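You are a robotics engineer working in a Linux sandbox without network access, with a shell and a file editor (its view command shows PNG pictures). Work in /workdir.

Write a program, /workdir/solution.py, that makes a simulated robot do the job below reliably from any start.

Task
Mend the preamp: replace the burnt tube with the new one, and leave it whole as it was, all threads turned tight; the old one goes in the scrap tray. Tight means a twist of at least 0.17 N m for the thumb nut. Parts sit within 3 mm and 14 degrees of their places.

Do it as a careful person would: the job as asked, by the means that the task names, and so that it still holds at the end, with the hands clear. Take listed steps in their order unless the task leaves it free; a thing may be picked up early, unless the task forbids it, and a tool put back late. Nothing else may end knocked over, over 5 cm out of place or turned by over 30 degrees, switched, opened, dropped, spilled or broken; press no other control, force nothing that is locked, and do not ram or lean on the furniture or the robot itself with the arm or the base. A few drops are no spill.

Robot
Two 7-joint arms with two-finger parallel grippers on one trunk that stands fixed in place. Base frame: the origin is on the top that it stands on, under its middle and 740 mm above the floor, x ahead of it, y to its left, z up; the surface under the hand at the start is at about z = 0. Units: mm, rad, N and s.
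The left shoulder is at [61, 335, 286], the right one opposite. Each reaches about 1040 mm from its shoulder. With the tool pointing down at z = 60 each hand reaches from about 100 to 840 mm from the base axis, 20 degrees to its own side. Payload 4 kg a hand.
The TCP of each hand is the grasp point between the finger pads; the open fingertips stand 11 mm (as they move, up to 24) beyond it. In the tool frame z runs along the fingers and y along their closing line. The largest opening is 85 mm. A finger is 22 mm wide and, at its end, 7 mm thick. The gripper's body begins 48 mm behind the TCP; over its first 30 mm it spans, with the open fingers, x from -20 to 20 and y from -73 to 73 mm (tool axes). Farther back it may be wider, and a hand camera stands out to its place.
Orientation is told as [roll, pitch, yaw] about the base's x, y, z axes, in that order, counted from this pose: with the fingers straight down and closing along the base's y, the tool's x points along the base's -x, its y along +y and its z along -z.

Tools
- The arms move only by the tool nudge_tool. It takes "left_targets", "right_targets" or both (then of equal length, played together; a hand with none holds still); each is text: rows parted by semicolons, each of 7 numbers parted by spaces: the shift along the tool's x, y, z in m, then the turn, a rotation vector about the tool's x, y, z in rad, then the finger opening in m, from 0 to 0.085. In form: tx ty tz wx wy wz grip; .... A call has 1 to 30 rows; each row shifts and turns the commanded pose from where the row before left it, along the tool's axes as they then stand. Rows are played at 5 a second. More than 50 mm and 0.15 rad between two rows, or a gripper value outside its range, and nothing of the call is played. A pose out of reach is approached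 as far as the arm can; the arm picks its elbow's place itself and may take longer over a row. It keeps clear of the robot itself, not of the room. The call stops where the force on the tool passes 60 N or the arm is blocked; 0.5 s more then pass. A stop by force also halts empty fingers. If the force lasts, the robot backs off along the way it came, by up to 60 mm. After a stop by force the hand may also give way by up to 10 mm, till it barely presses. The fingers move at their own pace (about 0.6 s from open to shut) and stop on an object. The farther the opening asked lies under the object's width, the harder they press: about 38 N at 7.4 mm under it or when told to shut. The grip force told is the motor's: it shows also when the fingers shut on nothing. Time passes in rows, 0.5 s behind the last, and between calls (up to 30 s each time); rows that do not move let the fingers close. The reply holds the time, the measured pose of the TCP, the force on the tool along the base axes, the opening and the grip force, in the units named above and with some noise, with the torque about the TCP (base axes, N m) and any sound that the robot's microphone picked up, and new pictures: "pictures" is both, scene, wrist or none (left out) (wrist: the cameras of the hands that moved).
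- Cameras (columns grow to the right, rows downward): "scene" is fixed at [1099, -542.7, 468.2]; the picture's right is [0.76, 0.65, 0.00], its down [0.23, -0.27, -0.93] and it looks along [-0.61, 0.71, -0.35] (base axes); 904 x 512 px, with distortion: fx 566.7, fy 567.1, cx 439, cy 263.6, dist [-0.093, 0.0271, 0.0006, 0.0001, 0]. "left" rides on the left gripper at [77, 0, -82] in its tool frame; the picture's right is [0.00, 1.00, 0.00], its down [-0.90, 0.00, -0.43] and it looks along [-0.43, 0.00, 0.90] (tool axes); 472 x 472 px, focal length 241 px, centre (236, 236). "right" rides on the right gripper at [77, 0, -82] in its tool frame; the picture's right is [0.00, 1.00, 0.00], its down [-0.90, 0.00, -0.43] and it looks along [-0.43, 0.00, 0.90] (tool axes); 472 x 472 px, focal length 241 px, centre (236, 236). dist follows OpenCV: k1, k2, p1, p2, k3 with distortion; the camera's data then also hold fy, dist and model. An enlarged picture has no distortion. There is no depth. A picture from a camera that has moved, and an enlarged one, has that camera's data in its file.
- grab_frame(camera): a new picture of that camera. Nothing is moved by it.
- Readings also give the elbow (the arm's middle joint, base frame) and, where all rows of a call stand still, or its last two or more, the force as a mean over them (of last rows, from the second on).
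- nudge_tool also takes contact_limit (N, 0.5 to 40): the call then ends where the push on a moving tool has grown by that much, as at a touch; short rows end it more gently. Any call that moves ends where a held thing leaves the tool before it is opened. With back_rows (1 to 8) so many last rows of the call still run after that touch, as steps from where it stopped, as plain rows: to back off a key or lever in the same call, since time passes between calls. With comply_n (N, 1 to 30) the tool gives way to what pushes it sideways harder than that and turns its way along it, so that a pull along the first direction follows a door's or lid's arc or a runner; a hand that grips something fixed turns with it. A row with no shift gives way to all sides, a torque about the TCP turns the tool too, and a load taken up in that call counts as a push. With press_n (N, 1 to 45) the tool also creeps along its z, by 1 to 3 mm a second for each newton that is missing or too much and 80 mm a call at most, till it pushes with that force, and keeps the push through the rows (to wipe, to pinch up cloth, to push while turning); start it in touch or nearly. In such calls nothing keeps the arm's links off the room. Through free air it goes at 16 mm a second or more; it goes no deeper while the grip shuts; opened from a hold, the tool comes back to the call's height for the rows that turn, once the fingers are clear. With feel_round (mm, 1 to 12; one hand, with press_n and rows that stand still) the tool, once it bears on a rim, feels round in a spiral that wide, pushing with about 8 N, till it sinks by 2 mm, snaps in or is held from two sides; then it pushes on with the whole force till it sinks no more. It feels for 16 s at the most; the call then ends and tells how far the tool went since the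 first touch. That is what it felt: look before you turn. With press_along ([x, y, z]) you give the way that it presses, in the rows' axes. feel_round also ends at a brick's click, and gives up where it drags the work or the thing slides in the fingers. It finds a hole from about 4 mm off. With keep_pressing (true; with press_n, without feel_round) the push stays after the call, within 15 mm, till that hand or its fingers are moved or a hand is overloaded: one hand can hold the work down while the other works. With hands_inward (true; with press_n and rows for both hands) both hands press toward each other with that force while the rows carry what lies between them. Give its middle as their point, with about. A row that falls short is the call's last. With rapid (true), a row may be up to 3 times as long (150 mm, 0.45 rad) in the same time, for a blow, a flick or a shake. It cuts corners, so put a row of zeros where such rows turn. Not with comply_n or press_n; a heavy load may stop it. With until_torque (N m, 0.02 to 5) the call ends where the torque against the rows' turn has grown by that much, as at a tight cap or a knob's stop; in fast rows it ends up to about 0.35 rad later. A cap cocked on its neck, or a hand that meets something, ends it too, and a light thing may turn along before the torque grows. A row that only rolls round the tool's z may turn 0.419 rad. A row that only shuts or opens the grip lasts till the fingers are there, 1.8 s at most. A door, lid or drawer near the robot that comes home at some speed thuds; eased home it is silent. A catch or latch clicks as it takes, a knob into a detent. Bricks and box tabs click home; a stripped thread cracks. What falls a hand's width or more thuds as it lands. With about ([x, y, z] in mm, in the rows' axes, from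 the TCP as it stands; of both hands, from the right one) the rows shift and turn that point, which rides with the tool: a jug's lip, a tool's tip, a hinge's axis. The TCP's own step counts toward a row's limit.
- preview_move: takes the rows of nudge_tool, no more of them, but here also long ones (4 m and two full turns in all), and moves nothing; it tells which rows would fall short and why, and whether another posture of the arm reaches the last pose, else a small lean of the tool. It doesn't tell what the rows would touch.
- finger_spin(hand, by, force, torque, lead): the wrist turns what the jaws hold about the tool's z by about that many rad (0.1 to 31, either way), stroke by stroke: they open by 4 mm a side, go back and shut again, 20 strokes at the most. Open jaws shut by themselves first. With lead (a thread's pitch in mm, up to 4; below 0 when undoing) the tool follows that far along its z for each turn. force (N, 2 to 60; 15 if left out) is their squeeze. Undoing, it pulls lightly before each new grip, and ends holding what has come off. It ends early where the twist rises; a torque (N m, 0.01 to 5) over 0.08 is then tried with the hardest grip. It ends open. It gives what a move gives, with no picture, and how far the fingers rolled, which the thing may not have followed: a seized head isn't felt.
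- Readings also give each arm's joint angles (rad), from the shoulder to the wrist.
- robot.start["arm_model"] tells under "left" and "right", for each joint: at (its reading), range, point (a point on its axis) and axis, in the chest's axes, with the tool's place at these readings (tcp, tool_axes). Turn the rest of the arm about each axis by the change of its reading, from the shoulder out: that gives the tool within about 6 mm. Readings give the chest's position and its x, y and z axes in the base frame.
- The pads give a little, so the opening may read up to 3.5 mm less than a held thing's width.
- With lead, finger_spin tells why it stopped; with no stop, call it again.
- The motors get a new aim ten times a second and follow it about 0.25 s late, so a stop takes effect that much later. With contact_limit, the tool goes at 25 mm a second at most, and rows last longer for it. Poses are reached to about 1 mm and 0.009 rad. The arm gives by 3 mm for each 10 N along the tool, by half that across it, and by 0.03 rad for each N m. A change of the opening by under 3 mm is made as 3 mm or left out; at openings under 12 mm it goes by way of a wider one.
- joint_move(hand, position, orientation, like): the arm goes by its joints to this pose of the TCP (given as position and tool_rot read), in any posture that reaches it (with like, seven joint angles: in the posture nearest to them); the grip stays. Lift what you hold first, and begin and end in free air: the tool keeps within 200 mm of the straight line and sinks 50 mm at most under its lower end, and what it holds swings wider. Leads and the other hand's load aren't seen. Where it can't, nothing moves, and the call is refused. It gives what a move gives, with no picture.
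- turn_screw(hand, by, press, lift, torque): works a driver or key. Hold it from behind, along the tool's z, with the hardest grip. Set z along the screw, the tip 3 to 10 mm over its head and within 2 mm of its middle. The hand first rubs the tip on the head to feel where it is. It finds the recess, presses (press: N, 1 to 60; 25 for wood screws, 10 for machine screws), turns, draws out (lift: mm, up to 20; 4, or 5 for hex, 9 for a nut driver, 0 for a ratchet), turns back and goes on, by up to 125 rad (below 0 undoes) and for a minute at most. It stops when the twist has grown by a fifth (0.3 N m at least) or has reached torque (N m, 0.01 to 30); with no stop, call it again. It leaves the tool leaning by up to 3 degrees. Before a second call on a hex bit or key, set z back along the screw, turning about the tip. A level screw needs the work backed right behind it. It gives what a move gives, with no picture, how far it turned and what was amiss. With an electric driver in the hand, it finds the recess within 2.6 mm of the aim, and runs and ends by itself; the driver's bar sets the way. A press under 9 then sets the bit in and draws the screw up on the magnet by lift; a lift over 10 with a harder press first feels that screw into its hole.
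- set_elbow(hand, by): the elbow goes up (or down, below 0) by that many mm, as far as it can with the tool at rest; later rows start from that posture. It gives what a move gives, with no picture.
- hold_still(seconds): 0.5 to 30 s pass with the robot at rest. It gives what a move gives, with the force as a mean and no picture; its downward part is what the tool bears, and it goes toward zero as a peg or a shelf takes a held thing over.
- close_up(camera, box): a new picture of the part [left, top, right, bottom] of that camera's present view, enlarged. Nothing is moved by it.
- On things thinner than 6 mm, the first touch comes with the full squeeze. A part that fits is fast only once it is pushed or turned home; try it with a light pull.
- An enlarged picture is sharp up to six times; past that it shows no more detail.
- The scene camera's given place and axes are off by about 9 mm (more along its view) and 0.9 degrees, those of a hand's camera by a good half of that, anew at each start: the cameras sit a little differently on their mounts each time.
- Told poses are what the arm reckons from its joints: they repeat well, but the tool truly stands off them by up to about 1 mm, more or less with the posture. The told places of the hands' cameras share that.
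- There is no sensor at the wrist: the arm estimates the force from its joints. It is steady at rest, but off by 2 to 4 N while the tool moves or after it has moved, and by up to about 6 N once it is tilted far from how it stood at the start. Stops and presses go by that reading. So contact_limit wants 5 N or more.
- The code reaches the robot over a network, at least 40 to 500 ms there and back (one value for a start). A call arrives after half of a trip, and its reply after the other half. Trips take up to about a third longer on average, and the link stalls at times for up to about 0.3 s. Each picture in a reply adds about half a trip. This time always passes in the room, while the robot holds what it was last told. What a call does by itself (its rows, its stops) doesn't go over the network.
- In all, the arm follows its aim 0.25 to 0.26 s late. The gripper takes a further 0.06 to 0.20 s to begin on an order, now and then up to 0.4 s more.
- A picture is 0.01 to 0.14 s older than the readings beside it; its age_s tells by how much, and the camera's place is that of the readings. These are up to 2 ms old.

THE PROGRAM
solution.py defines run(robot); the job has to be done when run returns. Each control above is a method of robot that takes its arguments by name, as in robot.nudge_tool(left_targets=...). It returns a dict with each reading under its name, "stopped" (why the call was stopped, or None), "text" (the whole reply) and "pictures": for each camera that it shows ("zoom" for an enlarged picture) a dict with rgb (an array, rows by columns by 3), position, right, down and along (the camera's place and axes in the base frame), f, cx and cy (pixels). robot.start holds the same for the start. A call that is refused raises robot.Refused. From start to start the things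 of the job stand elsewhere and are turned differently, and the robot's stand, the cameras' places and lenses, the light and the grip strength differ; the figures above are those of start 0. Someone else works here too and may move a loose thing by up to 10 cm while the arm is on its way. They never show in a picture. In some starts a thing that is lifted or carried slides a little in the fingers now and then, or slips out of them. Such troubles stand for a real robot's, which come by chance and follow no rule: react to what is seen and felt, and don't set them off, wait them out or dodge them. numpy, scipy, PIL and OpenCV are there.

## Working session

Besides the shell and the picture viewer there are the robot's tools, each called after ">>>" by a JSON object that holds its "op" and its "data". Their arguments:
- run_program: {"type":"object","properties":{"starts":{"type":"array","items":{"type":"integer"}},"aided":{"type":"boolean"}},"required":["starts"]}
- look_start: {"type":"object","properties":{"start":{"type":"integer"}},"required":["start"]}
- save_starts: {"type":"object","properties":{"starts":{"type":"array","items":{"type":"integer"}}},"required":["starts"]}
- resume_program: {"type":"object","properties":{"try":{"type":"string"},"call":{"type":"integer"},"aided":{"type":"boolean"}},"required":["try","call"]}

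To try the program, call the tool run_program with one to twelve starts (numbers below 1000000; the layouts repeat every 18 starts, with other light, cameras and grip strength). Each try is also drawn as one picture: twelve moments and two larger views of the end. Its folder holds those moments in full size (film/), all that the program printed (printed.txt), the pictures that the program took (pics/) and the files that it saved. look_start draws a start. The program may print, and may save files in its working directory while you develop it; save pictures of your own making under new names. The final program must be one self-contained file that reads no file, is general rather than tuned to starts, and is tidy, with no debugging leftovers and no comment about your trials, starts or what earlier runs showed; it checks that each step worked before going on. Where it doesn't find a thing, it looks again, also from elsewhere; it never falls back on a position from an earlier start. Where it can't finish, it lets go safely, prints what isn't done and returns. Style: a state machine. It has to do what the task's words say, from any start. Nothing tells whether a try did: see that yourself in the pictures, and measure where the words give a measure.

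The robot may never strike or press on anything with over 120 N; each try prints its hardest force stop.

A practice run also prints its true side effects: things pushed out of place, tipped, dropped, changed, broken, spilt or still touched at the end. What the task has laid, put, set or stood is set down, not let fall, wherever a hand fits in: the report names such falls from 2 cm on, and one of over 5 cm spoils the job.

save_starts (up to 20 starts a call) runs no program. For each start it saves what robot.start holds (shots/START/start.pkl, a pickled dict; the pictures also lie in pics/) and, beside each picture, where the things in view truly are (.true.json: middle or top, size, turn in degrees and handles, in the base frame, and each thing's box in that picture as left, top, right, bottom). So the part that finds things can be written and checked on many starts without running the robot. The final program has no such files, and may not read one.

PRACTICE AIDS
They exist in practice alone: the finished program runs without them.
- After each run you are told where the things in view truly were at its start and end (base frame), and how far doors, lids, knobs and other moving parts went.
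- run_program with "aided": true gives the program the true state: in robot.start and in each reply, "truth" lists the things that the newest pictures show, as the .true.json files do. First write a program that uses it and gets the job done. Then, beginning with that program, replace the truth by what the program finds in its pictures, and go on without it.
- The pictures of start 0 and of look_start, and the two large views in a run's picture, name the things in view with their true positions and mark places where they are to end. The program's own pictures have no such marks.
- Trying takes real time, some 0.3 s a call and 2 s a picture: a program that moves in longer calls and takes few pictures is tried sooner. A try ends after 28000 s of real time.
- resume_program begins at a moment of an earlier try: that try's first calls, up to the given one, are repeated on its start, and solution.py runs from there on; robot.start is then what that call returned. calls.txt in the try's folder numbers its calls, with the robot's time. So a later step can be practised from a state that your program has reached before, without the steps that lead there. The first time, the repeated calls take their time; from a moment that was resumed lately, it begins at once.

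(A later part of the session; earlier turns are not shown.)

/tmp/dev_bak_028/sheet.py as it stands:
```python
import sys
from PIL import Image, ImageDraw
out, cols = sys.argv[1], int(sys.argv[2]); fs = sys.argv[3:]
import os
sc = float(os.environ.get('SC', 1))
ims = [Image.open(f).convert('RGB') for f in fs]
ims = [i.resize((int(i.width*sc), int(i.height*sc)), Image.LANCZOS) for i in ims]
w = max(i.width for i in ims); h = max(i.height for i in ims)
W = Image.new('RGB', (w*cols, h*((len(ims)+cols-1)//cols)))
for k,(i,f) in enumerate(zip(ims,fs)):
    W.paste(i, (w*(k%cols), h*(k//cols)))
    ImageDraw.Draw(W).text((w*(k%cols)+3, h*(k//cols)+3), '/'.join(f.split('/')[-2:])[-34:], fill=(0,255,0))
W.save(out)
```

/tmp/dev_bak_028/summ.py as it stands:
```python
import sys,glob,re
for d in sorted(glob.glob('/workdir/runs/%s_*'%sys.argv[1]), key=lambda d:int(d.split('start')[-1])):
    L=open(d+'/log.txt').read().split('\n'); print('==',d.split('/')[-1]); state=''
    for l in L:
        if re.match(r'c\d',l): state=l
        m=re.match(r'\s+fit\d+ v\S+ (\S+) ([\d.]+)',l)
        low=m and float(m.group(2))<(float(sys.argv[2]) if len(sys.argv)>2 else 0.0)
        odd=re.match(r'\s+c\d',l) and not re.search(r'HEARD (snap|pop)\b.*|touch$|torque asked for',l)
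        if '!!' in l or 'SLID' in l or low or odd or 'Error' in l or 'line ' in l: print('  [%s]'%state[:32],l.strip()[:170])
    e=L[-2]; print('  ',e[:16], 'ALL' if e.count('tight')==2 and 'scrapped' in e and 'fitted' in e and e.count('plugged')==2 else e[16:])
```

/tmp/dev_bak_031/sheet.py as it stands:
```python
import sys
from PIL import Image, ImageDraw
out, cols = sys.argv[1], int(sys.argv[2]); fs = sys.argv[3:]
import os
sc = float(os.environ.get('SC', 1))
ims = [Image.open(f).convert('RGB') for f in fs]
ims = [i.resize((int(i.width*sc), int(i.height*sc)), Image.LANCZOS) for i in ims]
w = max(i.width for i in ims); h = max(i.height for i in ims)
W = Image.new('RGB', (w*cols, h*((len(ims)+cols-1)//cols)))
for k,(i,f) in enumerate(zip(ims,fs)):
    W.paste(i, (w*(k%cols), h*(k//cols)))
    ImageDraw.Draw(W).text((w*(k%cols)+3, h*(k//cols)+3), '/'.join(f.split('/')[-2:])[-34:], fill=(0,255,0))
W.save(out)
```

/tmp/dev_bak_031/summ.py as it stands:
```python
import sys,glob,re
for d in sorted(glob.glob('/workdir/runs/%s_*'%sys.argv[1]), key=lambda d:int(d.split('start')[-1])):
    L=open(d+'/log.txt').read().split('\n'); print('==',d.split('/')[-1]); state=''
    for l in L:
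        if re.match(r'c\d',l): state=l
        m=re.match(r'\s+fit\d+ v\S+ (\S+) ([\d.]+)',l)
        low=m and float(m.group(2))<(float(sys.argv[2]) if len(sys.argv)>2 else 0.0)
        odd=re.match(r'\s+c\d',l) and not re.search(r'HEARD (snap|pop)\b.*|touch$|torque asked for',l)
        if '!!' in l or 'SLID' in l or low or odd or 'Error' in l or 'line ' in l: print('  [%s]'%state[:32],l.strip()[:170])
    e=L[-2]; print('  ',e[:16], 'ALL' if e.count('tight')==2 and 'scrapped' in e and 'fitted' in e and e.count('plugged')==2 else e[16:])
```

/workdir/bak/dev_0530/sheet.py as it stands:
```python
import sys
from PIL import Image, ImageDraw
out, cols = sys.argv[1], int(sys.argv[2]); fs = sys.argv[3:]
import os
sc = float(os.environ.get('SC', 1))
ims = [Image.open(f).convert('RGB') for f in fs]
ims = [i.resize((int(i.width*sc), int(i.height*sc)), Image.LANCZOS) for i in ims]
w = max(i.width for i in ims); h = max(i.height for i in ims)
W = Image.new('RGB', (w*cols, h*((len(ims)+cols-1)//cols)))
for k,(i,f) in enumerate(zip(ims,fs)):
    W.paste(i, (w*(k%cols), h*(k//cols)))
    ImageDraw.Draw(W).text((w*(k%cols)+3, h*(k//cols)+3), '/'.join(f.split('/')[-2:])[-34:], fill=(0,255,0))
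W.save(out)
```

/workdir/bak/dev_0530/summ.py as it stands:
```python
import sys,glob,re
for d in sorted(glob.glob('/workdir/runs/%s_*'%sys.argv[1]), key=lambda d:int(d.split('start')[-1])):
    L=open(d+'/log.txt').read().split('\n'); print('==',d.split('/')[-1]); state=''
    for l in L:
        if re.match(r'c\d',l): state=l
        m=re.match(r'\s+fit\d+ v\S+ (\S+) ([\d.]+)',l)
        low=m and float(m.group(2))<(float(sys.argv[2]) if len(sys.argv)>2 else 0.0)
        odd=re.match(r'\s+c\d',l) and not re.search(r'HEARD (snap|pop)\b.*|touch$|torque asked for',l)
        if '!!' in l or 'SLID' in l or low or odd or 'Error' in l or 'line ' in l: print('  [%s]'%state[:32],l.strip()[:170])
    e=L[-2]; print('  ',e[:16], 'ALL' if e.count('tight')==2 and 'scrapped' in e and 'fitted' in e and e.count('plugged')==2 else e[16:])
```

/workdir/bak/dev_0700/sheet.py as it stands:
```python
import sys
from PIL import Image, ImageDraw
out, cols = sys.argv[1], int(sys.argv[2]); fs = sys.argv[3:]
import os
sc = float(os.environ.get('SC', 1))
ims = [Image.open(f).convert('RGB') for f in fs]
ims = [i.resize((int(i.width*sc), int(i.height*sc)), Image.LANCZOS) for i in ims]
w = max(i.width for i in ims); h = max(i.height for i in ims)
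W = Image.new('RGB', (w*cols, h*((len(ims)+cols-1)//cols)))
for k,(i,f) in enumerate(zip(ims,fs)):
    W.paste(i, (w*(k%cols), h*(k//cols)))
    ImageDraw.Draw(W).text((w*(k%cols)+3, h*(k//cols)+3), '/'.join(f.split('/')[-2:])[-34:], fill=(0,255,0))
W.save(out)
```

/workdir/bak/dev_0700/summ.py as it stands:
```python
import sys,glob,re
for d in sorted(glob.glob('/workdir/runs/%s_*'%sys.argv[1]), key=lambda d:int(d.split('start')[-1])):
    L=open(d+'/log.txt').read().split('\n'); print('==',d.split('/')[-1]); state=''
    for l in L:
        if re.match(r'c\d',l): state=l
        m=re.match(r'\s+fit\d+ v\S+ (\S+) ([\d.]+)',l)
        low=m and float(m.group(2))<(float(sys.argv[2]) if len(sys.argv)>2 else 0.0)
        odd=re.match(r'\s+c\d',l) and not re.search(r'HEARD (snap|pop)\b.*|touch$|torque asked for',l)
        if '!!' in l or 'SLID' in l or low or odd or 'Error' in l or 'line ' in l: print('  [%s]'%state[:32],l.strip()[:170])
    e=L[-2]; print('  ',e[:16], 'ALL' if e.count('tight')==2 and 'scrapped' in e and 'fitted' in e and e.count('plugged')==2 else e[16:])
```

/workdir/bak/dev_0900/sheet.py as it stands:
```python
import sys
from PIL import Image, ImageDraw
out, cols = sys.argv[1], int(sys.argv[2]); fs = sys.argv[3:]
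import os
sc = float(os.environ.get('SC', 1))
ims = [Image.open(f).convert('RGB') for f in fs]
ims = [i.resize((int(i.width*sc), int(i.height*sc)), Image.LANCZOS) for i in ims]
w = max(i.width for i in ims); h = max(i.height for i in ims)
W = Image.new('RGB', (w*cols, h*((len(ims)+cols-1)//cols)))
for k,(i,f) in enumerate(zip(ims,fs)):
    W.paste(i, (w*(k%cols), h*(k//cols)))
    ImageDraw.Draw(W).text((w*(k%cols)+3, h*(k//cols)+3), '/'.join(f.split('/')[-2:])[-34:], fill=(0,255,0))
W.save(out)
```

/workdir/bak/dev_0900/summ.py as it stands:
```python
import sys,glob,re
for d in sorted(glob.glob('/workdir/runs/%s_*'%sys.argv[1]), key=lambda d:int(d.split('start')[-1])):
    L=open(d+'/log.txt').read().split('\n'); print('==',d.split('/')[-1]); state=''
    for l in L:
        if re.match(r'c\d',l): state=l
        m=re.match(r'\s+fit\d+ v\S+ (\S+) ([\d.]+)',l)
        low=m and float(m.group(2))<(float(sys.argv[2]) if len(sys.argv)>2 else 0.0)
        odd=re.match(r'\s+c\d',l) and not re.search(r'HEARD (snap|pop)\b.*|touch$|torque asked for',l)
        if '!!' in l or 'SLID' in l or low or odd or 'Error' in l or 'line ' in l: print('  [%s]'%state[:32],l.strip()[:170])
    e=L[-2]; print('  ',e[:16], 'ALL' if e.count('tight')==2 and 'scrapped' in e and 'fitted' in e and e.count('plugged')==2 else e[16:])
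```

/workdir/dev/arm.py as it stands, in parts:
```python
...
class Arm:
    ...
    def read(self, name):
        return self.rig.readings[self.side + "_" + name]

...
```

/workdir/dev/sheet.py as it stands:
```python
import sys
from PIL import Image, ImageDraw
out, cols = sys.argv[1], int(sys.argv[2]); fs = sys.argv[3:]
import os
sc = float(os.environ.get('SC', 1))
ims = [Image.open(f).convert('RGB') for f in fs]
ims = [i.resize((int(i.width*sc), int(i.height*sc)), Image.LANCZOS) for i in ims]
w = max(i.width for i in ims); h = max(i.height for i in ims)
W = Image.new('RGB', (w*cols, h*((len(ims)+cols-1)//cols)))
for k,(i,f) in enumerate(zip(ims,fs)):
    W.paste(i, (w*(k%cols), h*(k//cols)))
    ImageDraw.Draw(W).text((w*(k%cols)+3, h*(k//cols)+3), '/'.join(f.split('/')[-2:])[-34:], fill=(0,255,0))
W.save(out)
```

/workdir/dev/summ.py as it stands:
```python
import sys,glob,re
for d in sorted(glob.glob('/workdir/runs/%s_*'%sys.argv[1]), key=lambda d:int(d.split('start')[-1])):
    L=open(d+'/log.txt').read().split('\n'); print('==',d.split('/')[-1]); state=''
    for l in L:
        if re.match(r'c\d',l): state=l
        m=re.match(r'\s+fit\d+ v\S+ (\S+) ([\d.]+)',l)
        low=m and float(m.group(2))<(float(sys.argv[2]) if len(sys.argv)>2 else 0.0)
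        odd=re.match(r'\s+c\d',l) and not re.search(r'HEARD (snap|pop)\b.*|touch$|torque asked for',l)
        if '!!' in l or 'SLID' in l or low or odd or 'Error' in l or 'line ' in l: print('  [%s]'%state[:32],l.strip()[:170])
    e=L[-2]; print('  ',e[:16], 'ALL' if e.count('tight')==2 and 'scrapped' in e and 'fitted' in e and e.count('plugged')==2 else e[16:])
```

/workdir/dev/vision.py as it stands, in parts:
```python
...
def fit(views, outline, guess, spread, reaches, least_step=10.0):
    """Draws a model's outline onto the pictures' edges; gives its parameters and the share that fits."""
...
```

>>> {"op": "run_program", "data": {"starts": [184,191,192,193,194,195,196,197,198,199,200,201]}}

```text
start 184: the program ran to its end; ended at 1011 s after 320 calls; force stops 0; side effects: none; picture: runs/089_start184/film.png
truly, at the start (base frame, mm): tube cage middle [555.0, -40.0, 106.0], turned 90.0 degrees; tube middle [555.0, -65.0, 96.0], turned 90.0 degrees; tube middle [507.0, -346.0, 15.0], turned -96.0 degrees; thumb nut middle [555.0, -134.0, 73.0], turned 90.0 degrees; thumb nut middle [555.0, 54.0, 73.0], turned 90.0 degrees; burnt tube middle [555.0, -15.0, 96.0], turned 90.0 degrees; scrap tray top [560.0, 175.0, 13.0], turned 90.0 degrees; preamp leaflet middle [250.0, -30.0, 133.0], turned 90.0 degrees; tube preamp middle [527.0, -40.0, 61.0], turned 90.0 degrees; scrap tray middle [560.0, 175.0, 20.0], turned 90.0 degrees
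truly, at the end (base frame, mm): tube cage middle [556.0, -39.0, 106.0], turned 90.0 degrees; tube middle [555.0, -65.0, 96.0], turned 90.0 degrees; tube middle [555.0, -15.0, 96.0], turned 90.0 degrees; thumb nut middle [555.0, -134.0, 73.0], turned -18.0 degrees; thumb nut middle [555.0, 54.0, 73.0], turned -63.0 degrees; burnt tube middle [564.0, 175.0, 28.0], turned -94.0 degrees; scrap tray top [560.0, 175.0, 13.0], turned 90.0 degrees; teal band shirt middle [351.0, 531.0, 35.0], its own corners (two of the hem, then the upper outer ends) [[291.0, 507.0, 1.0], [342.0, 554.0, 1.0], [457.0, 520.0, 1.0], [376.0, 492.0, 1.0]], the middle of its top edge [367.0, 510.0, 77.0], 17% lying open
The preamp is mended.

start 191: the program ran to its end; ended at 1040 s after 325 calls; force stops 0; side effects: none; picture: runs/089_start191/film.png
truly, at the start (base frame, mm): tube cage middle [456.0, 46.0, 106.0], turned 135.0 degrees; tube middle [474.0, 28.0, 96.0], turned 135.0 degrees; tube middle [643.0, -178.0, 15.0], turned -122.0 degrees; thumb nut middle [523.0, -21.0, 73.0], turned 135.0 degrees; thumb nut middle [390.0, 112.0, 73.0], turned 135.0 degrees; burnt tube middle [438.0, 64.0, 96.0], turned 135.0 degrees; scrap tray top [308.0, 202.0, 13.0], turned 135.0 degrees; preamp leaflet middle [234.0, -162.0, 133.0], turned 135.0 degrees; tube preamp middle [436.0, 26.0, 61.0], turned 135.0 degrees; scrap tray middle [308.0, 202.0, 20.0], turned 135.0 degrees; brown work board middle [453.0, 57.0, 13.0], turned 135.0 degrees
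truly, at the end (base frame, mm): tube cage middle [457.0, 46.0, 106.0], turned 135.0 degrees; tube middle [474.0, 29.0, 96.0], turned 135.0 degrees; tube middle [438.0, 64.0, 96.0], turned 137.0 degrees; thumb nut middle [522.0, -20.0, 73.0], turned -104.0 degrees; thumb nut middle [390.0, 113.0, 73.0], turned 57.0 degrees; burnt tube middle [306.0, 203.0, 28.0], turned -44.0 degrees
The preamp is mended.

start 192: the program ran to its end; ended at 989 s after 298 calls; force stops 0; side effects: none; picture: runs/089_start192/film.png
truly, at the start (base frame, mm): tube cage middle [505.0, 60.0, 106.0], turned 90.0 degrees; tube middle [505.0, 35.0, 96.0], turned 90.0 degrees; tube middle [454.0, -102.0, 24.0], turned -58.0 degrees; thumb nut middle [505.0, -34.0, 73.0], turned 90.0 degrees; thumb nut middle [505.0, 154.0, 73.0], turned 90.0 degrees; burnt tube middle [505.0, 85.0, 96.0], turned 90.0 degrees; scrap tray top [510.0, 275.0, 13.0], turned 90.0 degrees; tube preamp middle [477.0, 60.0, 61.0], turned 90.0 degrees; scrap tray middle [510.0, 275.0, 20.0], turned 90.0 degrees; preamp leaflet middle [200.0, 70.0, 133.0], turned 90.0 degrees; brown work board middle [510.0, 70.0, 13.0], turned 90.0 degrees
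truly, at the end (base frame, mm): tube cage middle [506.0, 61.0, 106.0], turned 90.0 degrees; tube middle [506.0, 35.0, 96.0], turned 90.0 degrees; tube middle [506.0, 85.0, 96.0], turned 90.0 degrees; thumb nut middle [506.0, -34.0, 73.0], turned -1.0 degrees; thumb nut middle [506.0, 154.0, 73.0], turned 16.0 degrees; burnt tube middle [511.0, 274.0, 28.0], turned -86.0 degrees; scrap tray top [510.0, 275.0, 13.0], turned 90.0 degrees; scrap tray middle [510.0, 275.0, 20.0], turned 90.0 degrees; teal band shirt middle [301.0, 631.0, 35.0], its own corners (two of the hem, then the upper outer ends) [[241.0, 607.0, 1.0], [292.0, 654.0, 1.0], [407.0, 620.0, 1.0], [326.0, 592.0, 1.0]], the middle of its top edge [317.0, 610.0, 77.0], 17% lying open
park_nut: the left thumb nut has left the fingers
The preamp is mended.

start 193: the program ran to its end; ended at 1098 s after 317 calls; force stops 0; side effects: none; picture: runs/089_start193/film.png
truly, at the start (base frame, mm): tube cage middle [505.0, 60.0, 106.0], turned 90.0 degrees; tube middle [505.0, 35.0, 96.0], turned 90.0 degrees; tube middle [414.0, -157.0, 24.0], turned -33.0 degrees; thumb nut middle [505.0, -34.0, 73.0], turned 90.0 degrees; thumb nut middle [505.0, 154.0, 73.0], turned 90.0 degrees; burnt tube middle [505.0, 85.0, 96.0], turned 90.0 degrees; scrap tray top [510.0, 275.0, 13.0], turned 90.0 degrees; tube preamp middle [477.0, 60.0, 61.0], turned 90.0 degrees; scrap tray middle [510.0, 275.0, 20.0], turned 90.0 degrees; preamp leaflet middle [200.0, 70.0, 133.0], turned 90.0 degrees; brown work board middle [510.0, 70.0, 13.0], turned 90.0 degrees
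truly, at the end (base frame, mm): tube cage middle [506.0, 61.0, 106.0], turned 90.0 degrees; tube middle [505.0, 35.0, 96.0], turned 90.0 degrees; tube middle [505.0, 85.0, 96.0], turned 90.0 degrees; thumb nut middle [505.0, -34.0, 73.0], turned 4.0 degrees; thumb nut middle [506.0, 154.0, 73.0], turned -123.0 degrees; burnt tube middle [507.0, 275.0, 28.0], turned -86.0 degrees; scrap tray top [510.0, 275.0, 13.0], turned 90.0 degrees; scrap tray middle [510.0, 275.0, 20.0], turned 90.0 degrees; teal band shirt middle [301.0, 631.0, 35.0], its own corners (two of the hem, then the upper outer ends) [[241.0, 607.0, 1.0], [292.0, 654.0, 1.0], [407.0, 620.0, 1.0], [326.0, 592.0, 1.0]], the middle of its top edge [317.0, 610.0, 77.0], 17% lying open
The preamp is mended.

start 194: the program ran to its end; ended at 986 s after 309 calls; force stops 0; side effects: none; picture: runs/089_start194/film.png
truly, at the start (base frame, mm): tube cage middle [555.0, 10.0, 106.0], turned 90.0 degrees; tube middle [555.0, -15.0, 96.0], turned 90.0 degrees; tube middle [504.0, -214.0, 24.0], turned 151.0 degrees; thumb nut middle [555.0, -84.0, 73.0], turned 90.0 degrees; thumb nut middle [555.0, 104.0, 73.0], turned 90.0 degrees; burnt tube middle [555.0, 35.0, 96.0], turned 90.0 degrees; scrap tray top [560.0, 225.0, 13.0], turned 90.0 degrees; preamp leaflet middle [250.0, 20.0, 133.0], turned 90.0 degrees; tube preamp middle [527.0, 10.0, 61.0], turned 90.0 degrees; scrap tray middle [560.0, 225.0, 20.0], turned 90.0 degrees; brown work board middle [560.0, 20.0, 13.0], turned 90.0 degrees
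truly, at the end (base frame, mm): tube cage middle [555.0, 11.0, 106.0], turned 90.0 degrees; tube middle [555.0, -15.0, 96.0], turned 90.0 degrees; tube middle [555.0, 35.0, 96.0], turned 90.0 degrees; thumb nut middle [555.0, -84.0, 73.0], turned -77.0 degrees; thumb nut middle [555.0, 104.0, 73.0], turned 162.0 degrees; burnt tube middle [562.0, 227.0, 28.0], turned -91.0 degrees; scrap tray top [559.0, 225.0, 13.0], turned 90.0 degrees; teal band shirt middle [351.0, 581.0, 35.0], its own corners (two of the hem, then the upper outer ends) [[291.0, 557.0, 1.0], [341.0, 604.0, 1.0], [457.0, 571.0, 1.0], [375.0, 542.0, 1.0]], the middle of its top edge [367.0, 560.0, 77.0], 17% lying open; scrap tray middle [559.0, 225.0, 20.0], turned 90.0 degrees
The preamp is mended.

start 195: the program ran to its end; ended at 983 s after 307 calls; force stops 0; side effects: none; picture: runs/089_start195/film.png
truly, at the start (base frame, mm): tube cage middle [505.0, 10.0, 106.0], turned 90.0 degrees; tube middle [505.0, -15.0, 96.0], turned 90.0 degrees; tube middle [554.0, -276.0, 19.0], turned -85.0 degrees; thumb nut middle [505.0, -84.0, 73.0], turned 90.0 degrees; thumb nut middle [505.0, 104.0, 73.0], turned 90.0 degrees; burnt tube middle [505.0, 35.0, 96.0], turned 90.0 degrees; scrap tray top [510.0, 225.0, 13.0], turned 90.0 degrees; preamp leaflet middle [200.0, 20.0, 133.0], turned 90.0 degrees; tube preamp middle [477.0, 10.0, 61.0], turned 90.0 degrees; brown work board middle [510.0, 20.0, 13.0], turned 90.0 degrees
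truly, at the end (base frame, mm): tube cage middle [506.0, 11.0, 106.0], turned 90.0 degrees; tube middle [505.0, -15.0, 96.0], turned 90.0 degrees; tube middle [505.0, 35.0, 96.0], turned 90.0 degrees; thumb nut middle [505.0, -84.0, 73.0], turned -135.0 degrees; thumb nut middle [506.0, 104.0, 73.0], turned 1.0 degrees; burnt tube middle [509.0, 225.0, 28.0], turned -86.0 degrees; scrap tray top [510.0, 225.0, 13.0], turned 90.0 degrees; teal band shirt middle [301.0, 581.0, 35.0], its own corners (two of the hem, then the upper outer ends) [[241.0, 557.0, 1.0], [292.0, 604.0, 1.0], [407.0, 570.0, 1.0], [326.0, 542.0, 1.0]], the middle of its top edge [317.0, 560.0, 77.0], 17% lying open; scrap tray middle [510.0, 225.0, 20.0], turned 90.0 degrees
The preamp is mended.

start 196: the program ran to its end; ended at 1094 s after 317 calls; force stops 0; side effects: none; picture: runs/089_start196/film.png
truly, at the start (base frame, mm): tube cage middle [555.0, 10.0, 106.0], turned 90.0 degrees; tube middle [555.0, -15.0, 96.0], turned 90.0 degrees; tube middle [473.0, -225.0, 24.0], turned 49.0 degrees; thumb nut middle [555.0, -84.0, 73.0], turned 90.0 degrees; thumb nut middle [555.0, 104.0, 73.0], turned 90.0 degrees; burnt tube middle [555.0, 35.0, 96.0], turned 90.0 degrees; scrap tray top [552.0, 202.0, 13.0], turned -87.0 degrees; tube preamp middle [527.0, 10.0, 61.0], turned 90.0 degrees; preamp leaflet middle [250.0, 20.0, 133.0], turned 90.0 degrees; scrap tray middle [552.0, 202.0, 20.0], turned -87.0 degrees; brown work board middle [560.0, 20.0, 13.0], turned 90.0 degrees
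truly, at the end (base frame, mm): tube cage middle [555.0, 11.0, 106.0], turned 90.0 degrees; tube middle [555.0, -15.0, 96.0], turned 90.0 degrees; tube middle [555.0, 35.0, 96.0], turned 89.0 degrees; thumb nut middle [555.0, -84.0, 73.0], turned -75.0 degrees; thumb nut middle [556.0, 104.0, 73.0], turned 107.0 degrees; burnt tube middle [550.0, 202.0, 28.0], turned -75.0 degrees; scrap tray top [552.0, 202.0, 13.0], turned -87.0 degrees; teal band shirt middle [351.0, 581.0, 35.0], its own corners (two of the hem, then the upper outer ends) [[291.0, 557.0, 1.0], [341.0, 604.0, 1.0], [457.0, 571.0, 1.0], [375.0, 542.0, 1.0]], the middle of its top edge [367.0, 560.0, 77.0], 17% lying open; scrap tray middle [552.0, 202.0, 20.0], turned -87.0 degrees
The preamp is mended.

start 197: the program ran to its end; ended at 972 s after 313 calls; force stops 0; side effects: none; picture: runs/089_start197/film.png
truly, at the start (base frame, mm): tube cage middle [456.0, 46.0, 106.0], turned 135.0 degrees; tube middle [474.0, 28.0, 96.0], turned 135.0 degrees; tube middle [686.0, -161.0, 15.0], turned -46.0 degrees; thumb nut middle [523.0, -21.0, 73.0], turned 135.0 degrees; thumb nut middle [390.0, 112.0, 73.0], turned 135.0 degrees; burnt tube middle [438.0, 64.0, 96.0], turned 135.0 degrees; scrap tray top [308.0, 202.0, 13.0], turned 135.0 degrees; preamp leaflet middle [234.0, -162.0, 133.0], turned 135.0 degrees; tube preamp middle [436.0, 26.0, 61.0], turned 135.0 degrees; scrap tray middle [308.0, 202.0, 20.0], turned 135.0 degrees; brown work board middle [453.0, 57.0, 13.0], turned 135.0 degrees
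truly, at the end (base frame, mm): tube cage middle [457.0, 46.0, 106.0], turned 135.0 degrees; tube middle [473.0, 28.0, 96.0], turned 135.0 degrees; tube middle [438.0, 64.0, 96.0], turned 137.0 degrees; thumb nut middle [522.0, -20.0, 73.0], turned -104.0 degrees; thumb nut middle [389.0, 113.0, 73.0], turned 59.0 degrees; burnt tube middle [306.0, 200.0, 28.0], turned -42.0 degrees; scrap tray top [307.0, 201.0, 13.0], turned 135.0 degrees
The preamp is mended.

start 198: the program ran to its end; ended at 1010 s after 316 calls; force stops 0; side effects: none; picture: runs/089_start198/film.png
truly, at the start (base frame, mm): tube cage middle [555.0, 10.0, 106.0], turned 90.0 degrees; tube middle [555.0, -15.0, 96.0], turned 90.0 degrees; tube middle [584.0, -240.0, 24.0], turned -90.0 degrees; thumb nut middle [555.0, -84.0, 73.0], turned 90.0 degrees; thumb nut middle [555.0, 104.0, 73.0], turned 90.0 degrees; burnt tube middle [555.0, 35.0, 96.0], turned 90.0 degrees; scrap tray top [560.0, 225.0, 13.0], turned 90.0 degrees; preamp leaflet middle [250.0, 20.0, 133.0], turned 90.0 degrees; tube preamp middle [527.0, 10.0, 61.0], turned 90.0 degrees; scrap tray middle [560.0, 225.0, 20.0], turned 90.0 degrees; brown work board middle [560.0, 20.0, 13.0], turned 90.0 degrees
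truly, at the end (base frame, mm): tube cage middle [556.0, 12.0, 106.0], turned 90.0 degrees; tube middle [556.0, -14.0, 96.0], turned 90.0 degrees; tube middle [556.0, 36.0, 96.0], turned 91.0 degrees; thumb nut middle [556.0, -83.0, 73.0], turned 1.0 degrees; thumb nut middle [556.0, 105.0, 73.0], turned -57.0 degrees; burnt tube middle [563.0, 226.0, 28.0], turned -92.0 degrees; scrap tray top [561.0, 225.0, 13.0], turned 90.0 degrees; teal band shirt middle [351.0, 581.0, 35.0], its own corners (two of the hem, then the upper outer ends) [[291.0, 557.0, 1.0], [341.0, 604.0, 1.0], [457.0, 571.0, 1.0], [375.0, 542.0, 1.0]], the middle of its top edge [367.0, 560.0, 77.0], 17% lying open; scrap tray middle [561.0, 225.0, 20.0], turned 90.0 degrees
The preamp is mended.

start 199: the program ran to its end; ended at 1043 s after 311 calls; force stops 0; side effects: none; picture: runs/089_start199/film.png
truly, at the start (base frame, mm): tube cage middle [555.0, 60.0, 106.0], turned 90.0 degrees; tube middle [555.0, 35.0, 96.0], turned 90.0 degrees; tube middle [599.0, -233.0, 19.0], turned -156.0 degrees; thumb nut middle [555.0, -34.0, 73.0], turned 90.0 degrees; thumb nut middle [555.0, 154.0, 73.0], turned 90.0 degrees; burnt tube middle [555.0, 85.0, 96.0], turned 90.0 degrees; scrap tray top [560.0, 275.0, 13.0], turned 90.0 degrees; preamp leaflet middle [250.0, 70.0, 133.0], turned 90.0 degrees; tube preamp middle [527.0, 60.0, 61.0], turned 90.0 degrees; scrap tray middle [560.0, 275.0, 20.0], turned 90.0 degrees; brown work board middle [560.0, 70.0, 13.0], turned 90.0 degrees
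truly, at the end (base frame, mm): tube cage middle [557.0, 60.0, 106.0], turned 90.0 degrees; tube middle [556.0, 35.0, 96.0], turned 90.0 degrees; tube middle [556.0, 85.0, 96.0], turned 89.0 degrees; thumb nut middle [556.0, -34.0, 73.0], turned -74.0 degrees; thumb nut middle [556.0, 154.0, 73.0], turned -119.0 degrees; burnt tube middle [564.0, 277.0, 28.0], turned -92.0 degrees; scrap tray top [560.0, 275.0, 13.0], turned 90.0 degrees; teal band shirt middle [351.0, 631.0, 35.0], its own corners (two of the hem, then the upper outer ends) [[291.0, 607.0, 1.0], [342.0, 654.0, 1.0], [457.0, 620.0, 1.0], [376.0, 592.0, 1.0]], the middle of its top edge [367.0, 610.0, 77.0], 17% lying open; scrap tray middle [560.0, 275.0, 20.0], turned 90.0 degrees
The preamp is mended.

start 200: the program ran to its end; ended at 1040 s after 355 calls; force stops 0; side effects: none; picture: runs/089_start200/film.png
truly, at the start (base frame, mm): tube cage middle [555.0, 10.0, 106.0], turned 90.0 degrees; tube middle [555.0, -15.0, 96.0], turned 90.0 degrees; tube middle [522.0, -169.0, 24.0], turned -12.0 degrees; thumb nut middle [555.0, -84.0, 73.0], turned 90.0 degrees; thumb nut middle [555.0, 104.0, 73.0], turned 90.0 degrees; burnt tube middle [555.0, 35.0, 96.0], turned 90.0 degrees; scrap tray top [560.0, 225.0, 13.0], turned 90.0 degrees; preamp leaflet middle [250.0, 20.0, 133.0], turned 90.0 degrees; tube preamp middle [527.0, 10.0, 61.0], turned 90.0 degrees; brown work board middle [560.0, 20.0, 13.0], turned 90.0 degrees
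truly, at the end (base frame, mm): tube cage middle [556.0, 11.0, 106.0], turned 90.0 degrees; tube middle [555.0, -15.0, 96.0], turned 90.0 degrees; tube middle [555.0, 35.0, 96.0], turned 89.0 degrees; thumb nut middle [555.0, -84.0, 73.0], turned -137.0 degrees; thumb nut middle [555.0, 104.0, 73.0], turned -134.0 degrees; burnt tube middle [563.0, 227.0, 28.0], turned -92.0 degrees; scrap tray top [560.0, 225.0, 13.0], turned 90.0 degrees; teal band shirt middle [351.0, 581.0, 35.0], its own corners (two of the hem, then the upper outer ends) [[291.0, 557.0, 1.0], [341.0, 604.0, 1.0], [457.0, 571.0, 1.0], [375.0, 542.0, 1.0]], the middle of its top edge [367.0, 560.0, 77.0], 17% lying open; scrap tray middle [560.0, 225.0, 20.0], turned 90.0 degrees
fit_cage: the cage has left the fingers
The preamp is mended.

start 201: the program ran to its end; ended at 1098 s after 327 calls; force stops 0; side effects: none; picture: runs/089_start201/film.png
truly, at the start (base frame, mm): tube cage middle [555.0, 10.0, 106.0], turned 90.0 degrees; tube middle [555.0, -15.0, 96.0], turned 90.0 degrees; tube middle [463.0, -213.0, 24.0], turned -141.0 degrees; thumb nut middle [555.0, -84.0, 73.0], turned 90.0 degrees; thumb nut middle [555.0, 104.0, 73.0], turned 90.0 degrees; burnt tube middle [555.0, 35.0, 96.0], turned 90.0 degrees; scrap tray top [560.0, 225.0, 13.0], turned 90.0 degrees; tube preamp middle [527.0, 10.0, 61.0], turned 90.0 degrees; preamp leaflet middle [250.0, 20.0, 133.0], turned 90.0 degrees; scrap tray middle [560.0, 225.0, 20.0], turned 90.0 degrees; brown work board middle [560.0, 20.0, 13.0], turned 90.0 degrees
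truly, at the end (base frame, mm): tube cage middle [555.0, 10.0, 106.0], turned 90.0 degrees; tube middle [556.0, -15.0, 96.0], turned 90.0 degrees; tube middle [556.0, 35.0, 96.0], turned 91.0 degrees; thumb nut middle [555.0, -84.0, 73.0], turned -67.0 degrees; thumb nut middle [556.0, 104.0, 73.0], turned -67.0 degrees; burnt tube middle [552.0, 225.0, 28.0], turned -91.0 degrees; scrap tray top [560.0, 225.0, 13.0], turned 90.0 degrees; teal band shirt middle [351.0, 581.0, 35.0], its own corners (two of the hem, then the upper outer ends) [[291.0, 557.0, 1.0], [341.0, 604.0, 1.0], [457.0, 571.0, 1.0], [375.0, 542.0, 1.0]], the middle of its top edge [367.0, 560.0, 77.0], 17% lying open; scrap tray middle [560.0, 225.0, 20.0], turned 90.0 degrees
The preamp is mended.
```

```bash
cd /workdir/dev; python3 summ.py 089 0.6; grep -n -B4 -A8 "left the fingers" /workdir/runs/089_start200/log.txt /workdir/runs/089_start192/log.txt | cut -d/ -f5- | cut -c1-170
```

```text
== 089_start184
  [c0 t0 survey] fit004 v002 recognise:scrap_tray 0.53 [-1.5  3.1  0. ] [ 0.  0. -0.]
  [c152 t460 scrap_old_tube right] fit034 v028 scrap_old_tube:scrap_tray 0.52 [-2.66  5.78 -0.11]
   end c320 t1011 [ ALL
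== 089_start191
   end c325 t1040 [ ALL
== 089_start192
  [c110 t405 park_nut left] c111 left [539.  169.3 108.1] [ 0.  -1.  -1.9] 12.5  stopped in row 5 (left hand): the held thing left the tool
  [c110 t405 park_nut left] !! c111 the left thumb nut has left the fingers
  [c124 t450 park_cage left] fit031 v026 see_load:cage 1.00 [ 0.1 -0.1  6.4] [ 0.  -0.1 -0. ] SLID
  [c139 t480 scrap_old_tube left] fit035 v030 see_load:burnt_tube 0.94 [ 2.3 -0.1 -3.9] [ 0.1 -0.5 -0.1] SLID
   end c298 t989 [( ALL
== 089_start193
  [c151 t510 scrap_old_tube left] fit036 v031 recognise:burnt_tube 0.25 [-0.1 -6.6  1.2] [-5.4 -0.2  0. ]
  [c276 t900 start_nut left] fit067 v052 start_nut:stud 0.57 [-0.24  0.06]
   end c317 t1098 [ ALL
== 089_start194
  [c139 t440 scrap_old_tube right] fit034 v028 scrap_old_tube:scrap_tray 0.59 [-2.33  2.67  0.18]
  [c220 t599 start_nut right] fit053 v045 see_load:right_thumb_nut 1.00 [-0.6 -0.  11.1] [-0. -1. -0.] SLID
   end c309 t986 [( ALL
== 089_start195
  [c146 t459 scrap_old_tube left] fit035 v029 see_load:burnt_tube 0.96 [ 3.  -0.3 -3.6] [ 0.2  0.7 -0.1] SLID
   end c307 t982 [( ALL
== 089_start196
  [c145 t493 scrap_old_tube left] fit036 v031 recognise:burnt_tube 0.27 [ 1.6 -4.7 -0. ] [2.  2.3 0. ]
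  [c276 t892 start_nut left] fit065 v051 start_nut:stud 0.49 [-0.34 -0.01]
   end c317 t1093 [ ALL
== 089_start197
  [c189 t541 take_cage] fit043 v038 take_cage:cage 0.57 [ 0.33 -0.66 -0.07]
   end c313 t972 [( ALL
== 089_start198
   end c316 t1010 [ ALL
== 089_start199
  [c0 t0 survey] fit004 v002 recognise:scrap_tray 0.50 [-4.6  2.   0. ] [ 0.   0.  -0.1]
   end c311 t1043 [ ALL
== 089_start200
  [c158 t465 scrap_old_tube right] fit037 v031 scrap_old_tube:scrap_tray 0.50 [-5.55  0.46  0.14]
  [c208 t573 take_cage] fit048 v042 take_cage:cage 0.59 [0.96 0.09 1.19]
  [c218 t591 fit_cage left] c219 left [667.1 111.2 220.1] [ 0.4 -0.9  0.8] 38.4  stopped in row 5 (left hand): the held thing left the tool
  [c218 t591 fit_cage left] !! c219 the cage has left the fingers
  [c312 t850 start_nut left] fit071 v059 start_nut:stud 0.53 [-0.4   0.38]
   end c355 t1040 [ ALL
== 089_start201
  [c133 t457 pull_old_tube] fit033 v027 pull_old_tube:burnt_tube 0.56 [ 1.27 -1.8  -0.02]
  [c143 t484 scrap_old_tube right] fit034 v028 scrap_old_tube:scrap_tray 0.44 [-2.4  -0.78 -0.23]
  [c143 t484 scrap_old_tube right] fit036 v031 see_load:burnt_tube 0.55 [ 3.4 -0.4 10.4] [ 0.4  0.4 -0. ] SLID
   end c327 t1098 [ ALL
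log.txt-71-   fit048 v042 take_cage:cage 0.59 [0.96 0.09 1.19]
log.txt-72-   fit049 v043 see_load:cage 0.80 [ 0.4  0.1 -2.4] [-0.1 -0.3  0.5] 
log.txt-73-c218 t591 fit_cage left
log.txt-74-   c219 left [667.1 111.2 220.1] [ 0.4 -0.9  0.8] 38.4  stopped in row 5 (left hand): the held thing left the tool
log.txt:75:   !! c219 the cage has left the fingers
log.txt-76-c219 t593 refind_cage cage
log.txt-77-   fit050 v045 recognise:cage 0.72 [3.5 4.3 0. ] [0.  0.  2.2] 
log.txt-78-c224 t601 take_cage
log.txt-79-   fit051 v046 take_cage:cage 0.72 [ 0.28 -0.49 -0.  ]
log.txt-80-   fit052 v047 see_load:cage 0.67 [ 0.3  0.2 -0.6] [ 0.  -0.2 -0. ] 
log.txt-81-c235 t617 fit_cage left
log.txt-82-   fit053 v048 see_load:cage 0.93 [-0.1 -0.   0.5] [ 0.1 -0.   0. ] 
log.txt-83-   fit054 v048 see_preamp:preamp 1.00 [ 0.7  -0.72 -0.29]
--
log.txt-34-   fit026 v021 see_nut_on_stud 0.82 [-0.26 -0.08 -0.14  0.16  0.72 86.2 ]
log.txt-35-   fit027 v021 see_nut_on_stud:left_thumb_nut 0.92 [-1.    0.23]
log.txt-36-c110 t405 park_nut left
log.txt-37-   c111 left [539.  169.3 108.1] [ 0.  -1.  -1.9] 12.5  stopped in row 5 (left hand): the held thing left the tool
log.txt:38:   !! c111 the left thumb nut has left the fingers
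log.txt-39-c111 t406 refind_nut left thumb nut
log.txt-40-   fit028 v023 recognise:left_thumb_nut 0.84 [ 0.7 -1.2 -0.4] [-0.1  0.7  0. ] 
log.txt-41-c116 t416 take_cage
log.txt-42-   fit029 v024 take_cage:cage 0.97 [-0.38 -0.4   0.16]
log.txt-43-   fit030 v025 see_load:cage 0.99 [ 0.5 -0.   1.1] [0.  0.2 0.1] 
log.txt-44-c124 t450 park_cage left
log.txt-45-   fit031 v026 see_load:cage 1.00 [ 0.1 -0.1  6.4] [ 0.  -0.1 -0. ] SLID
log.txt-46-   c128 left [618.6  58.8  92.1] [0.2 0.4 0.4] 49.9  stopped in row 10 (left hand): touch
```

```bash
cd /workdir/runs; grep -h -A4 "recognise:burnt_tube 0.2" 089_start193/log.txt 089_start196/log.txt | cut -c1-100;  cd /workdir/dev; R=/workdir/runs; SC=0.9 python3 sheet.py /tmp/a.png 4 $R/089_start184/f004* $R/089_start184/f034* $R/089_start201/f034* $R/089_start201/f035* $R/089_start193/f036* $R/089_start193/f037* $R/089_start196/f036* $R/089_start196/f037* $R/089_start197/f043* $R/089_start200/f048* $R/089_start201/f033* $R/089_start201/f036*
```

```text
   fit036 v031 recognise:burnt_tube 0.25 [-0.1 -6.6  1.2] [-5.4 -0.2  0. ] 
   fit037 v032 recognise:burnt_tube 0.72 [-0.6 -0.5  7.5] [-9.3 -1.5  0. ] 
c166 t545 take_new_tube
   fit038 v033 take_new_tube:new_tube 0.84 [-1.3  0.8 -0. ] [-0.6 -0.8  0. ] 
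   fit039 v033 take_new_tube:new_tube 0.83 [ 0.05 -0.04 -0.03 -0.1  -0.18]
--
   fit036 v031 recognise:burnt_tube 0.27 [ 1.6 -4.7 -0. ] [2.  2.3 0. ] 
   fit037 v032 recognise:burnt_tube 0.71 [-0.3  2.2  6.6] [ 2.5 -1.7  0. ] 
c160 t528 take_new_tube
   fit038 v033 take_new_tube:new_tube 0.86 [-0.8 -0.2  0. ] [ 0.3 -1.   0. ] 
   fit039 v033 take_new_tube:new_tube 0.88 [ 0.11  0.04 -0.02  0.11 -0.31]
```

View /tmp/a.png

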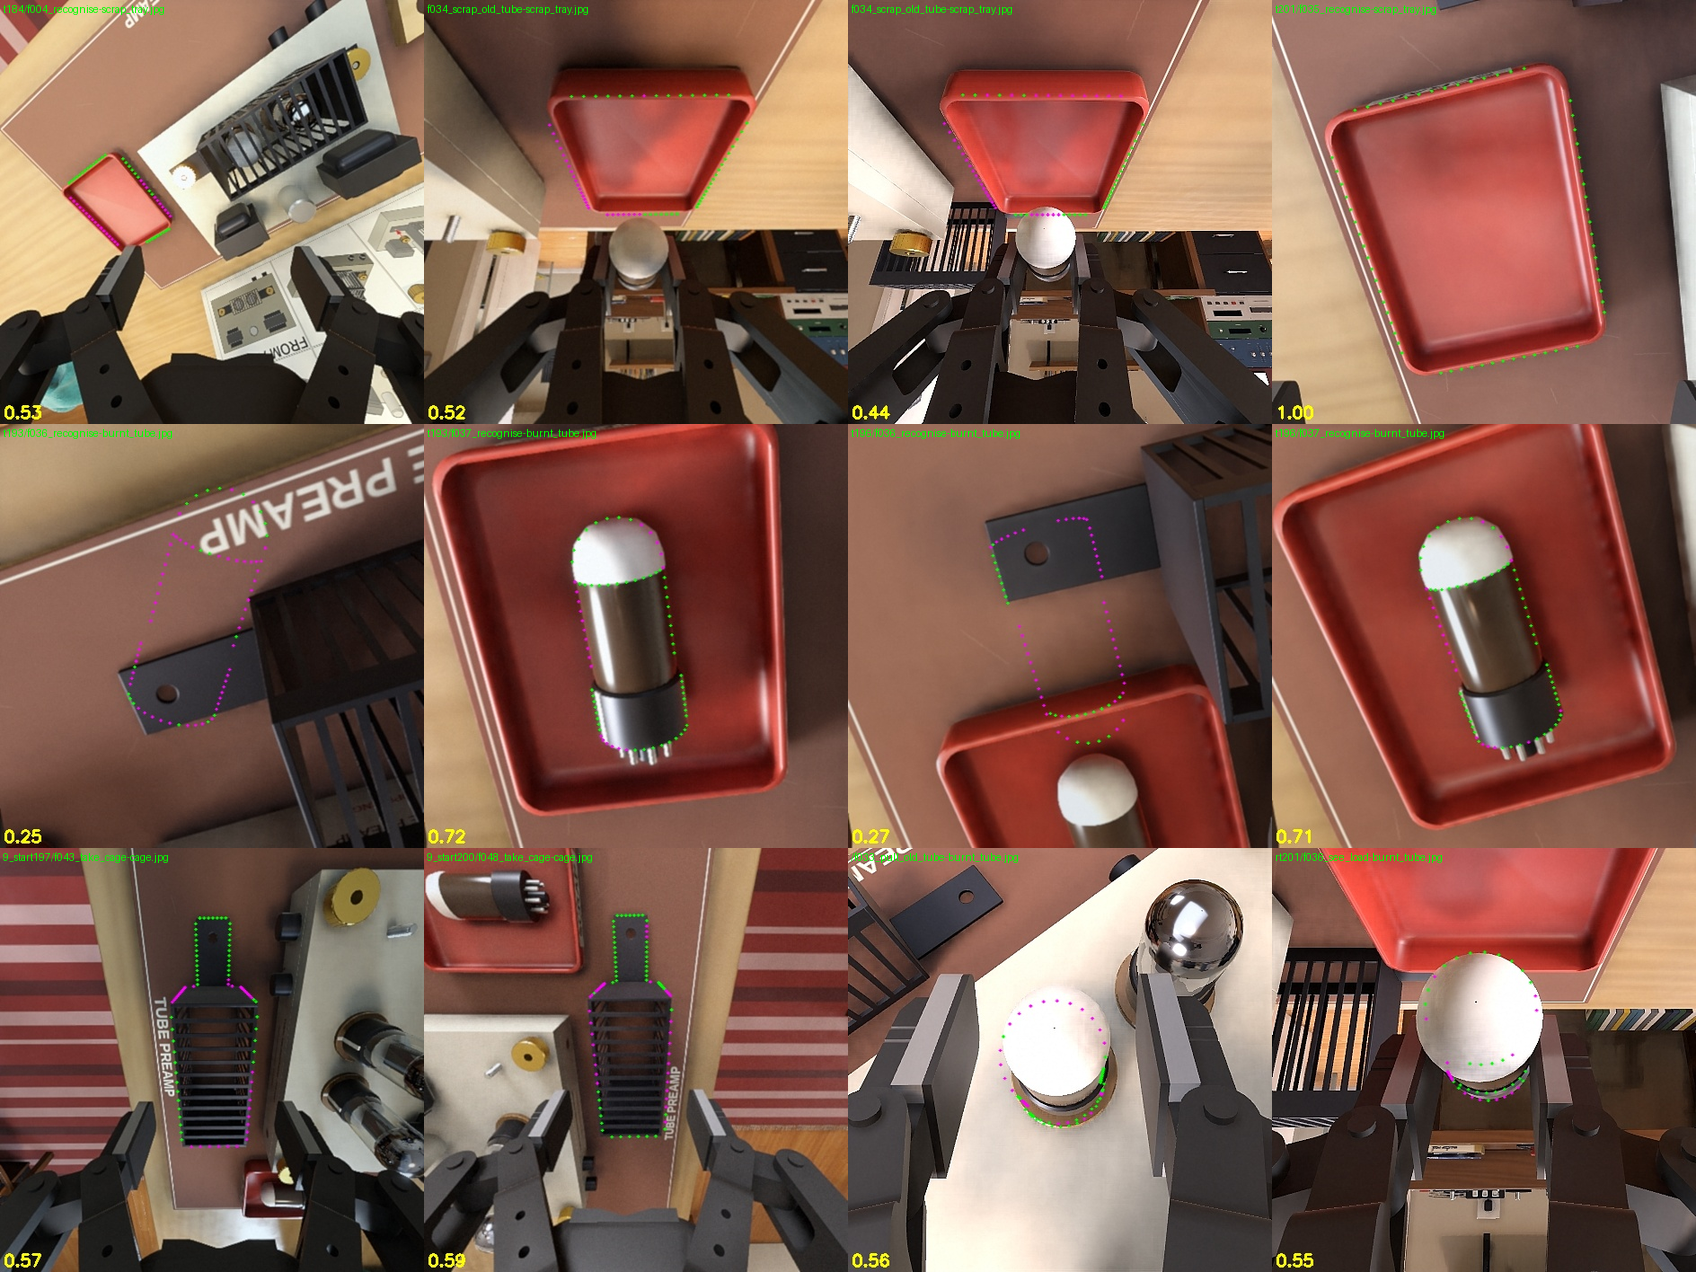

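```bash
cd /workdir/dev; cat > shares.py <<'E'
import glob,re,collections,numpy as np,sys
D=collections.defaultdict(list)
for f in sorted(glob.glob('/workdir/runs/*/log.txt')):
    run=f.split('/')[3]
    if int(run[:3])<int(sys.argv[1]): continue
    L=open(f).read()
    if not L.startswith('c0 t0 survey'): continue
    for m in re.finditer(r'fit(\d+) v\S+ (\S+) ([\d.]+)',L): D[re.sub('left_|right_','',m[2])].append((float(m[3]),run[-3:],m[1]))
for k,v in D.items():
    v.sort(); print('%-28s %4d'%(k,len(v)),np.percentile([x[0] for x in v],[5,25,50]).round(2),' '.join('%.2f@%s/%s'%x for x in v[:6]))
E
python3 shares.py 58
```

```text
calibrate                     212 [0.33 0.84 0.93] 0.12@144/009 0.17@144/002 0.17@149/015 0.19@164/009 0.21@149/010 0.21@164/014
recognise:tube_holder          72 [0.91 1.   1.  ] 0.83@124/006 0.83@160/003 0.89@174/003 0.91@156/003 0.91@175/003 0.91@192/003
recognise:scrap_tray          111 [0.62 0.71 0.86] 0.50@199/004 0.53@184/004 0.55@148/004 0.57@122/004 0.60@145/004 0.62@157/007
recognise:new_tube            111 [0.36 0.5  0.77] 0.22@165/048 0.24@165/055 0.24@165/062 0.26@165/041 0.30@165/066 0.36@165/045
pick_up:new_tube              166 [0.63 0.73 0.78] 0.53@161/007 0.54@172/006 0.55@172/007 0.56@154/006 0.58@138/007 0.58@153/007
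see_load:new_tube             157 [0.75 0.81 0.85] 0.61@165/008 0.68@158/008 0.70@164/028 0.74@129/044 0.74@133/041 0.74@174/008
see_preamp:preamp             681 [0.7  0.8  0.86] 0.66@133/032 0.66@150/037 0.67@132/066 0.67@134/019 0.67@139/070 0.67@141/019
see_nut_on_stud               980 [0.71 0.78 0.82] 0.58@155/064 0.58@171/057 0.59@171/055 0.61@159/059 0.63@167/062 0.64@142/069
see_nut_on_stud:thumb_nut     980 [0.75 0.84 0.9 ] 0.64@159/060 0.67@126/063 0.67@193/072 0.68@134/023 0.68@169/013 0.70@140/076
see_load:thumb_nut            274 [0.85 0.97 1.  ] 0.71@193/066 0.73@193/028 0.76@142/064 0.77@176/028 0.79@139/028 0.80@196/064
take_cage:cage                146 [0.6  0.9  0.95] 0.04@147/045 0.13@125/042 0.13@163/045 0.33@161/043 0.51@140/051 0.57@197/043
see_load:cage                 344 [0.78 0.91 0.96] 0.55@140/037 0.59@140/052 0.67@200/052 0.70@158/050 0.72@137/051 0.73@193/048
pull_old_tube:burnt_tube       69 [0.57 0.75 0.82] 0.52@140/039 0.56@168/035 0.56@201/033 0.57@132/035 0.57@169/033 0.57@176/033
scrap_old_tube:scrap_tray      69 [0.42 0.53 0.67] 0.34@132/036 0.40@170/034 0.41@127/034 0.42@151/034 0.42@169/034 0.44@201/034
see_load:burnt_tube            69 [0.64 0.73 0.78] 0.51@140/042 0.55@201/036 0.62@184/036 0.64@132/038 0.64@145/036 0.65@136/038
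recognise:burnt_tube           80 [0.27 0.67 0.84] 0.19@139/036 0.20@156/038 0.25@193/036 0.26@149/056 0.27@196/036 0.29@121/038
take_new_tube:new_tube        349 [0.74 0.82 0.86] 0.15@165/038 0.68@134/042 0.70@139/045 0.71@127/041 0.71@135/040 0.71@139/043
take_nut:thumb_nut            134 [0.9  0.95 0.99] 0.86@134/063 0.86@196/062 0.87@176/064 0.87@193/064 0.88@130/062 0.89@128/068
start_nut:stud                134 [0.57 0.72 0.8 ] 0.43@168/064 0.49@170/067 0.49@196/065 0.53@200/071 0.55@132/065 0.55@169/063
recognise:cage                  8 [0.64 0.78 0.87] 0.59@143/044 0.72@200/050 0.80@166/045 0.85@161/044 0.89@163/046 0.92@147/046
recognise:thumb_nut             7 [0.84 0.86 0.88] 0.84@192/028 0.85@148/028 0.86@148/033 0.88@148/029 0.88@148/031 0.89@148/030
refind_cage:cage                2 [0.27 0.4  0.56] 0.24@156/049 0.88@156/030
refind_tube:new_tube            5 [0.17 0.2  0.21] 0.16@165/053 0.20@165/067 0.21@165/039 0.21@165/046 0.21@165/060
```

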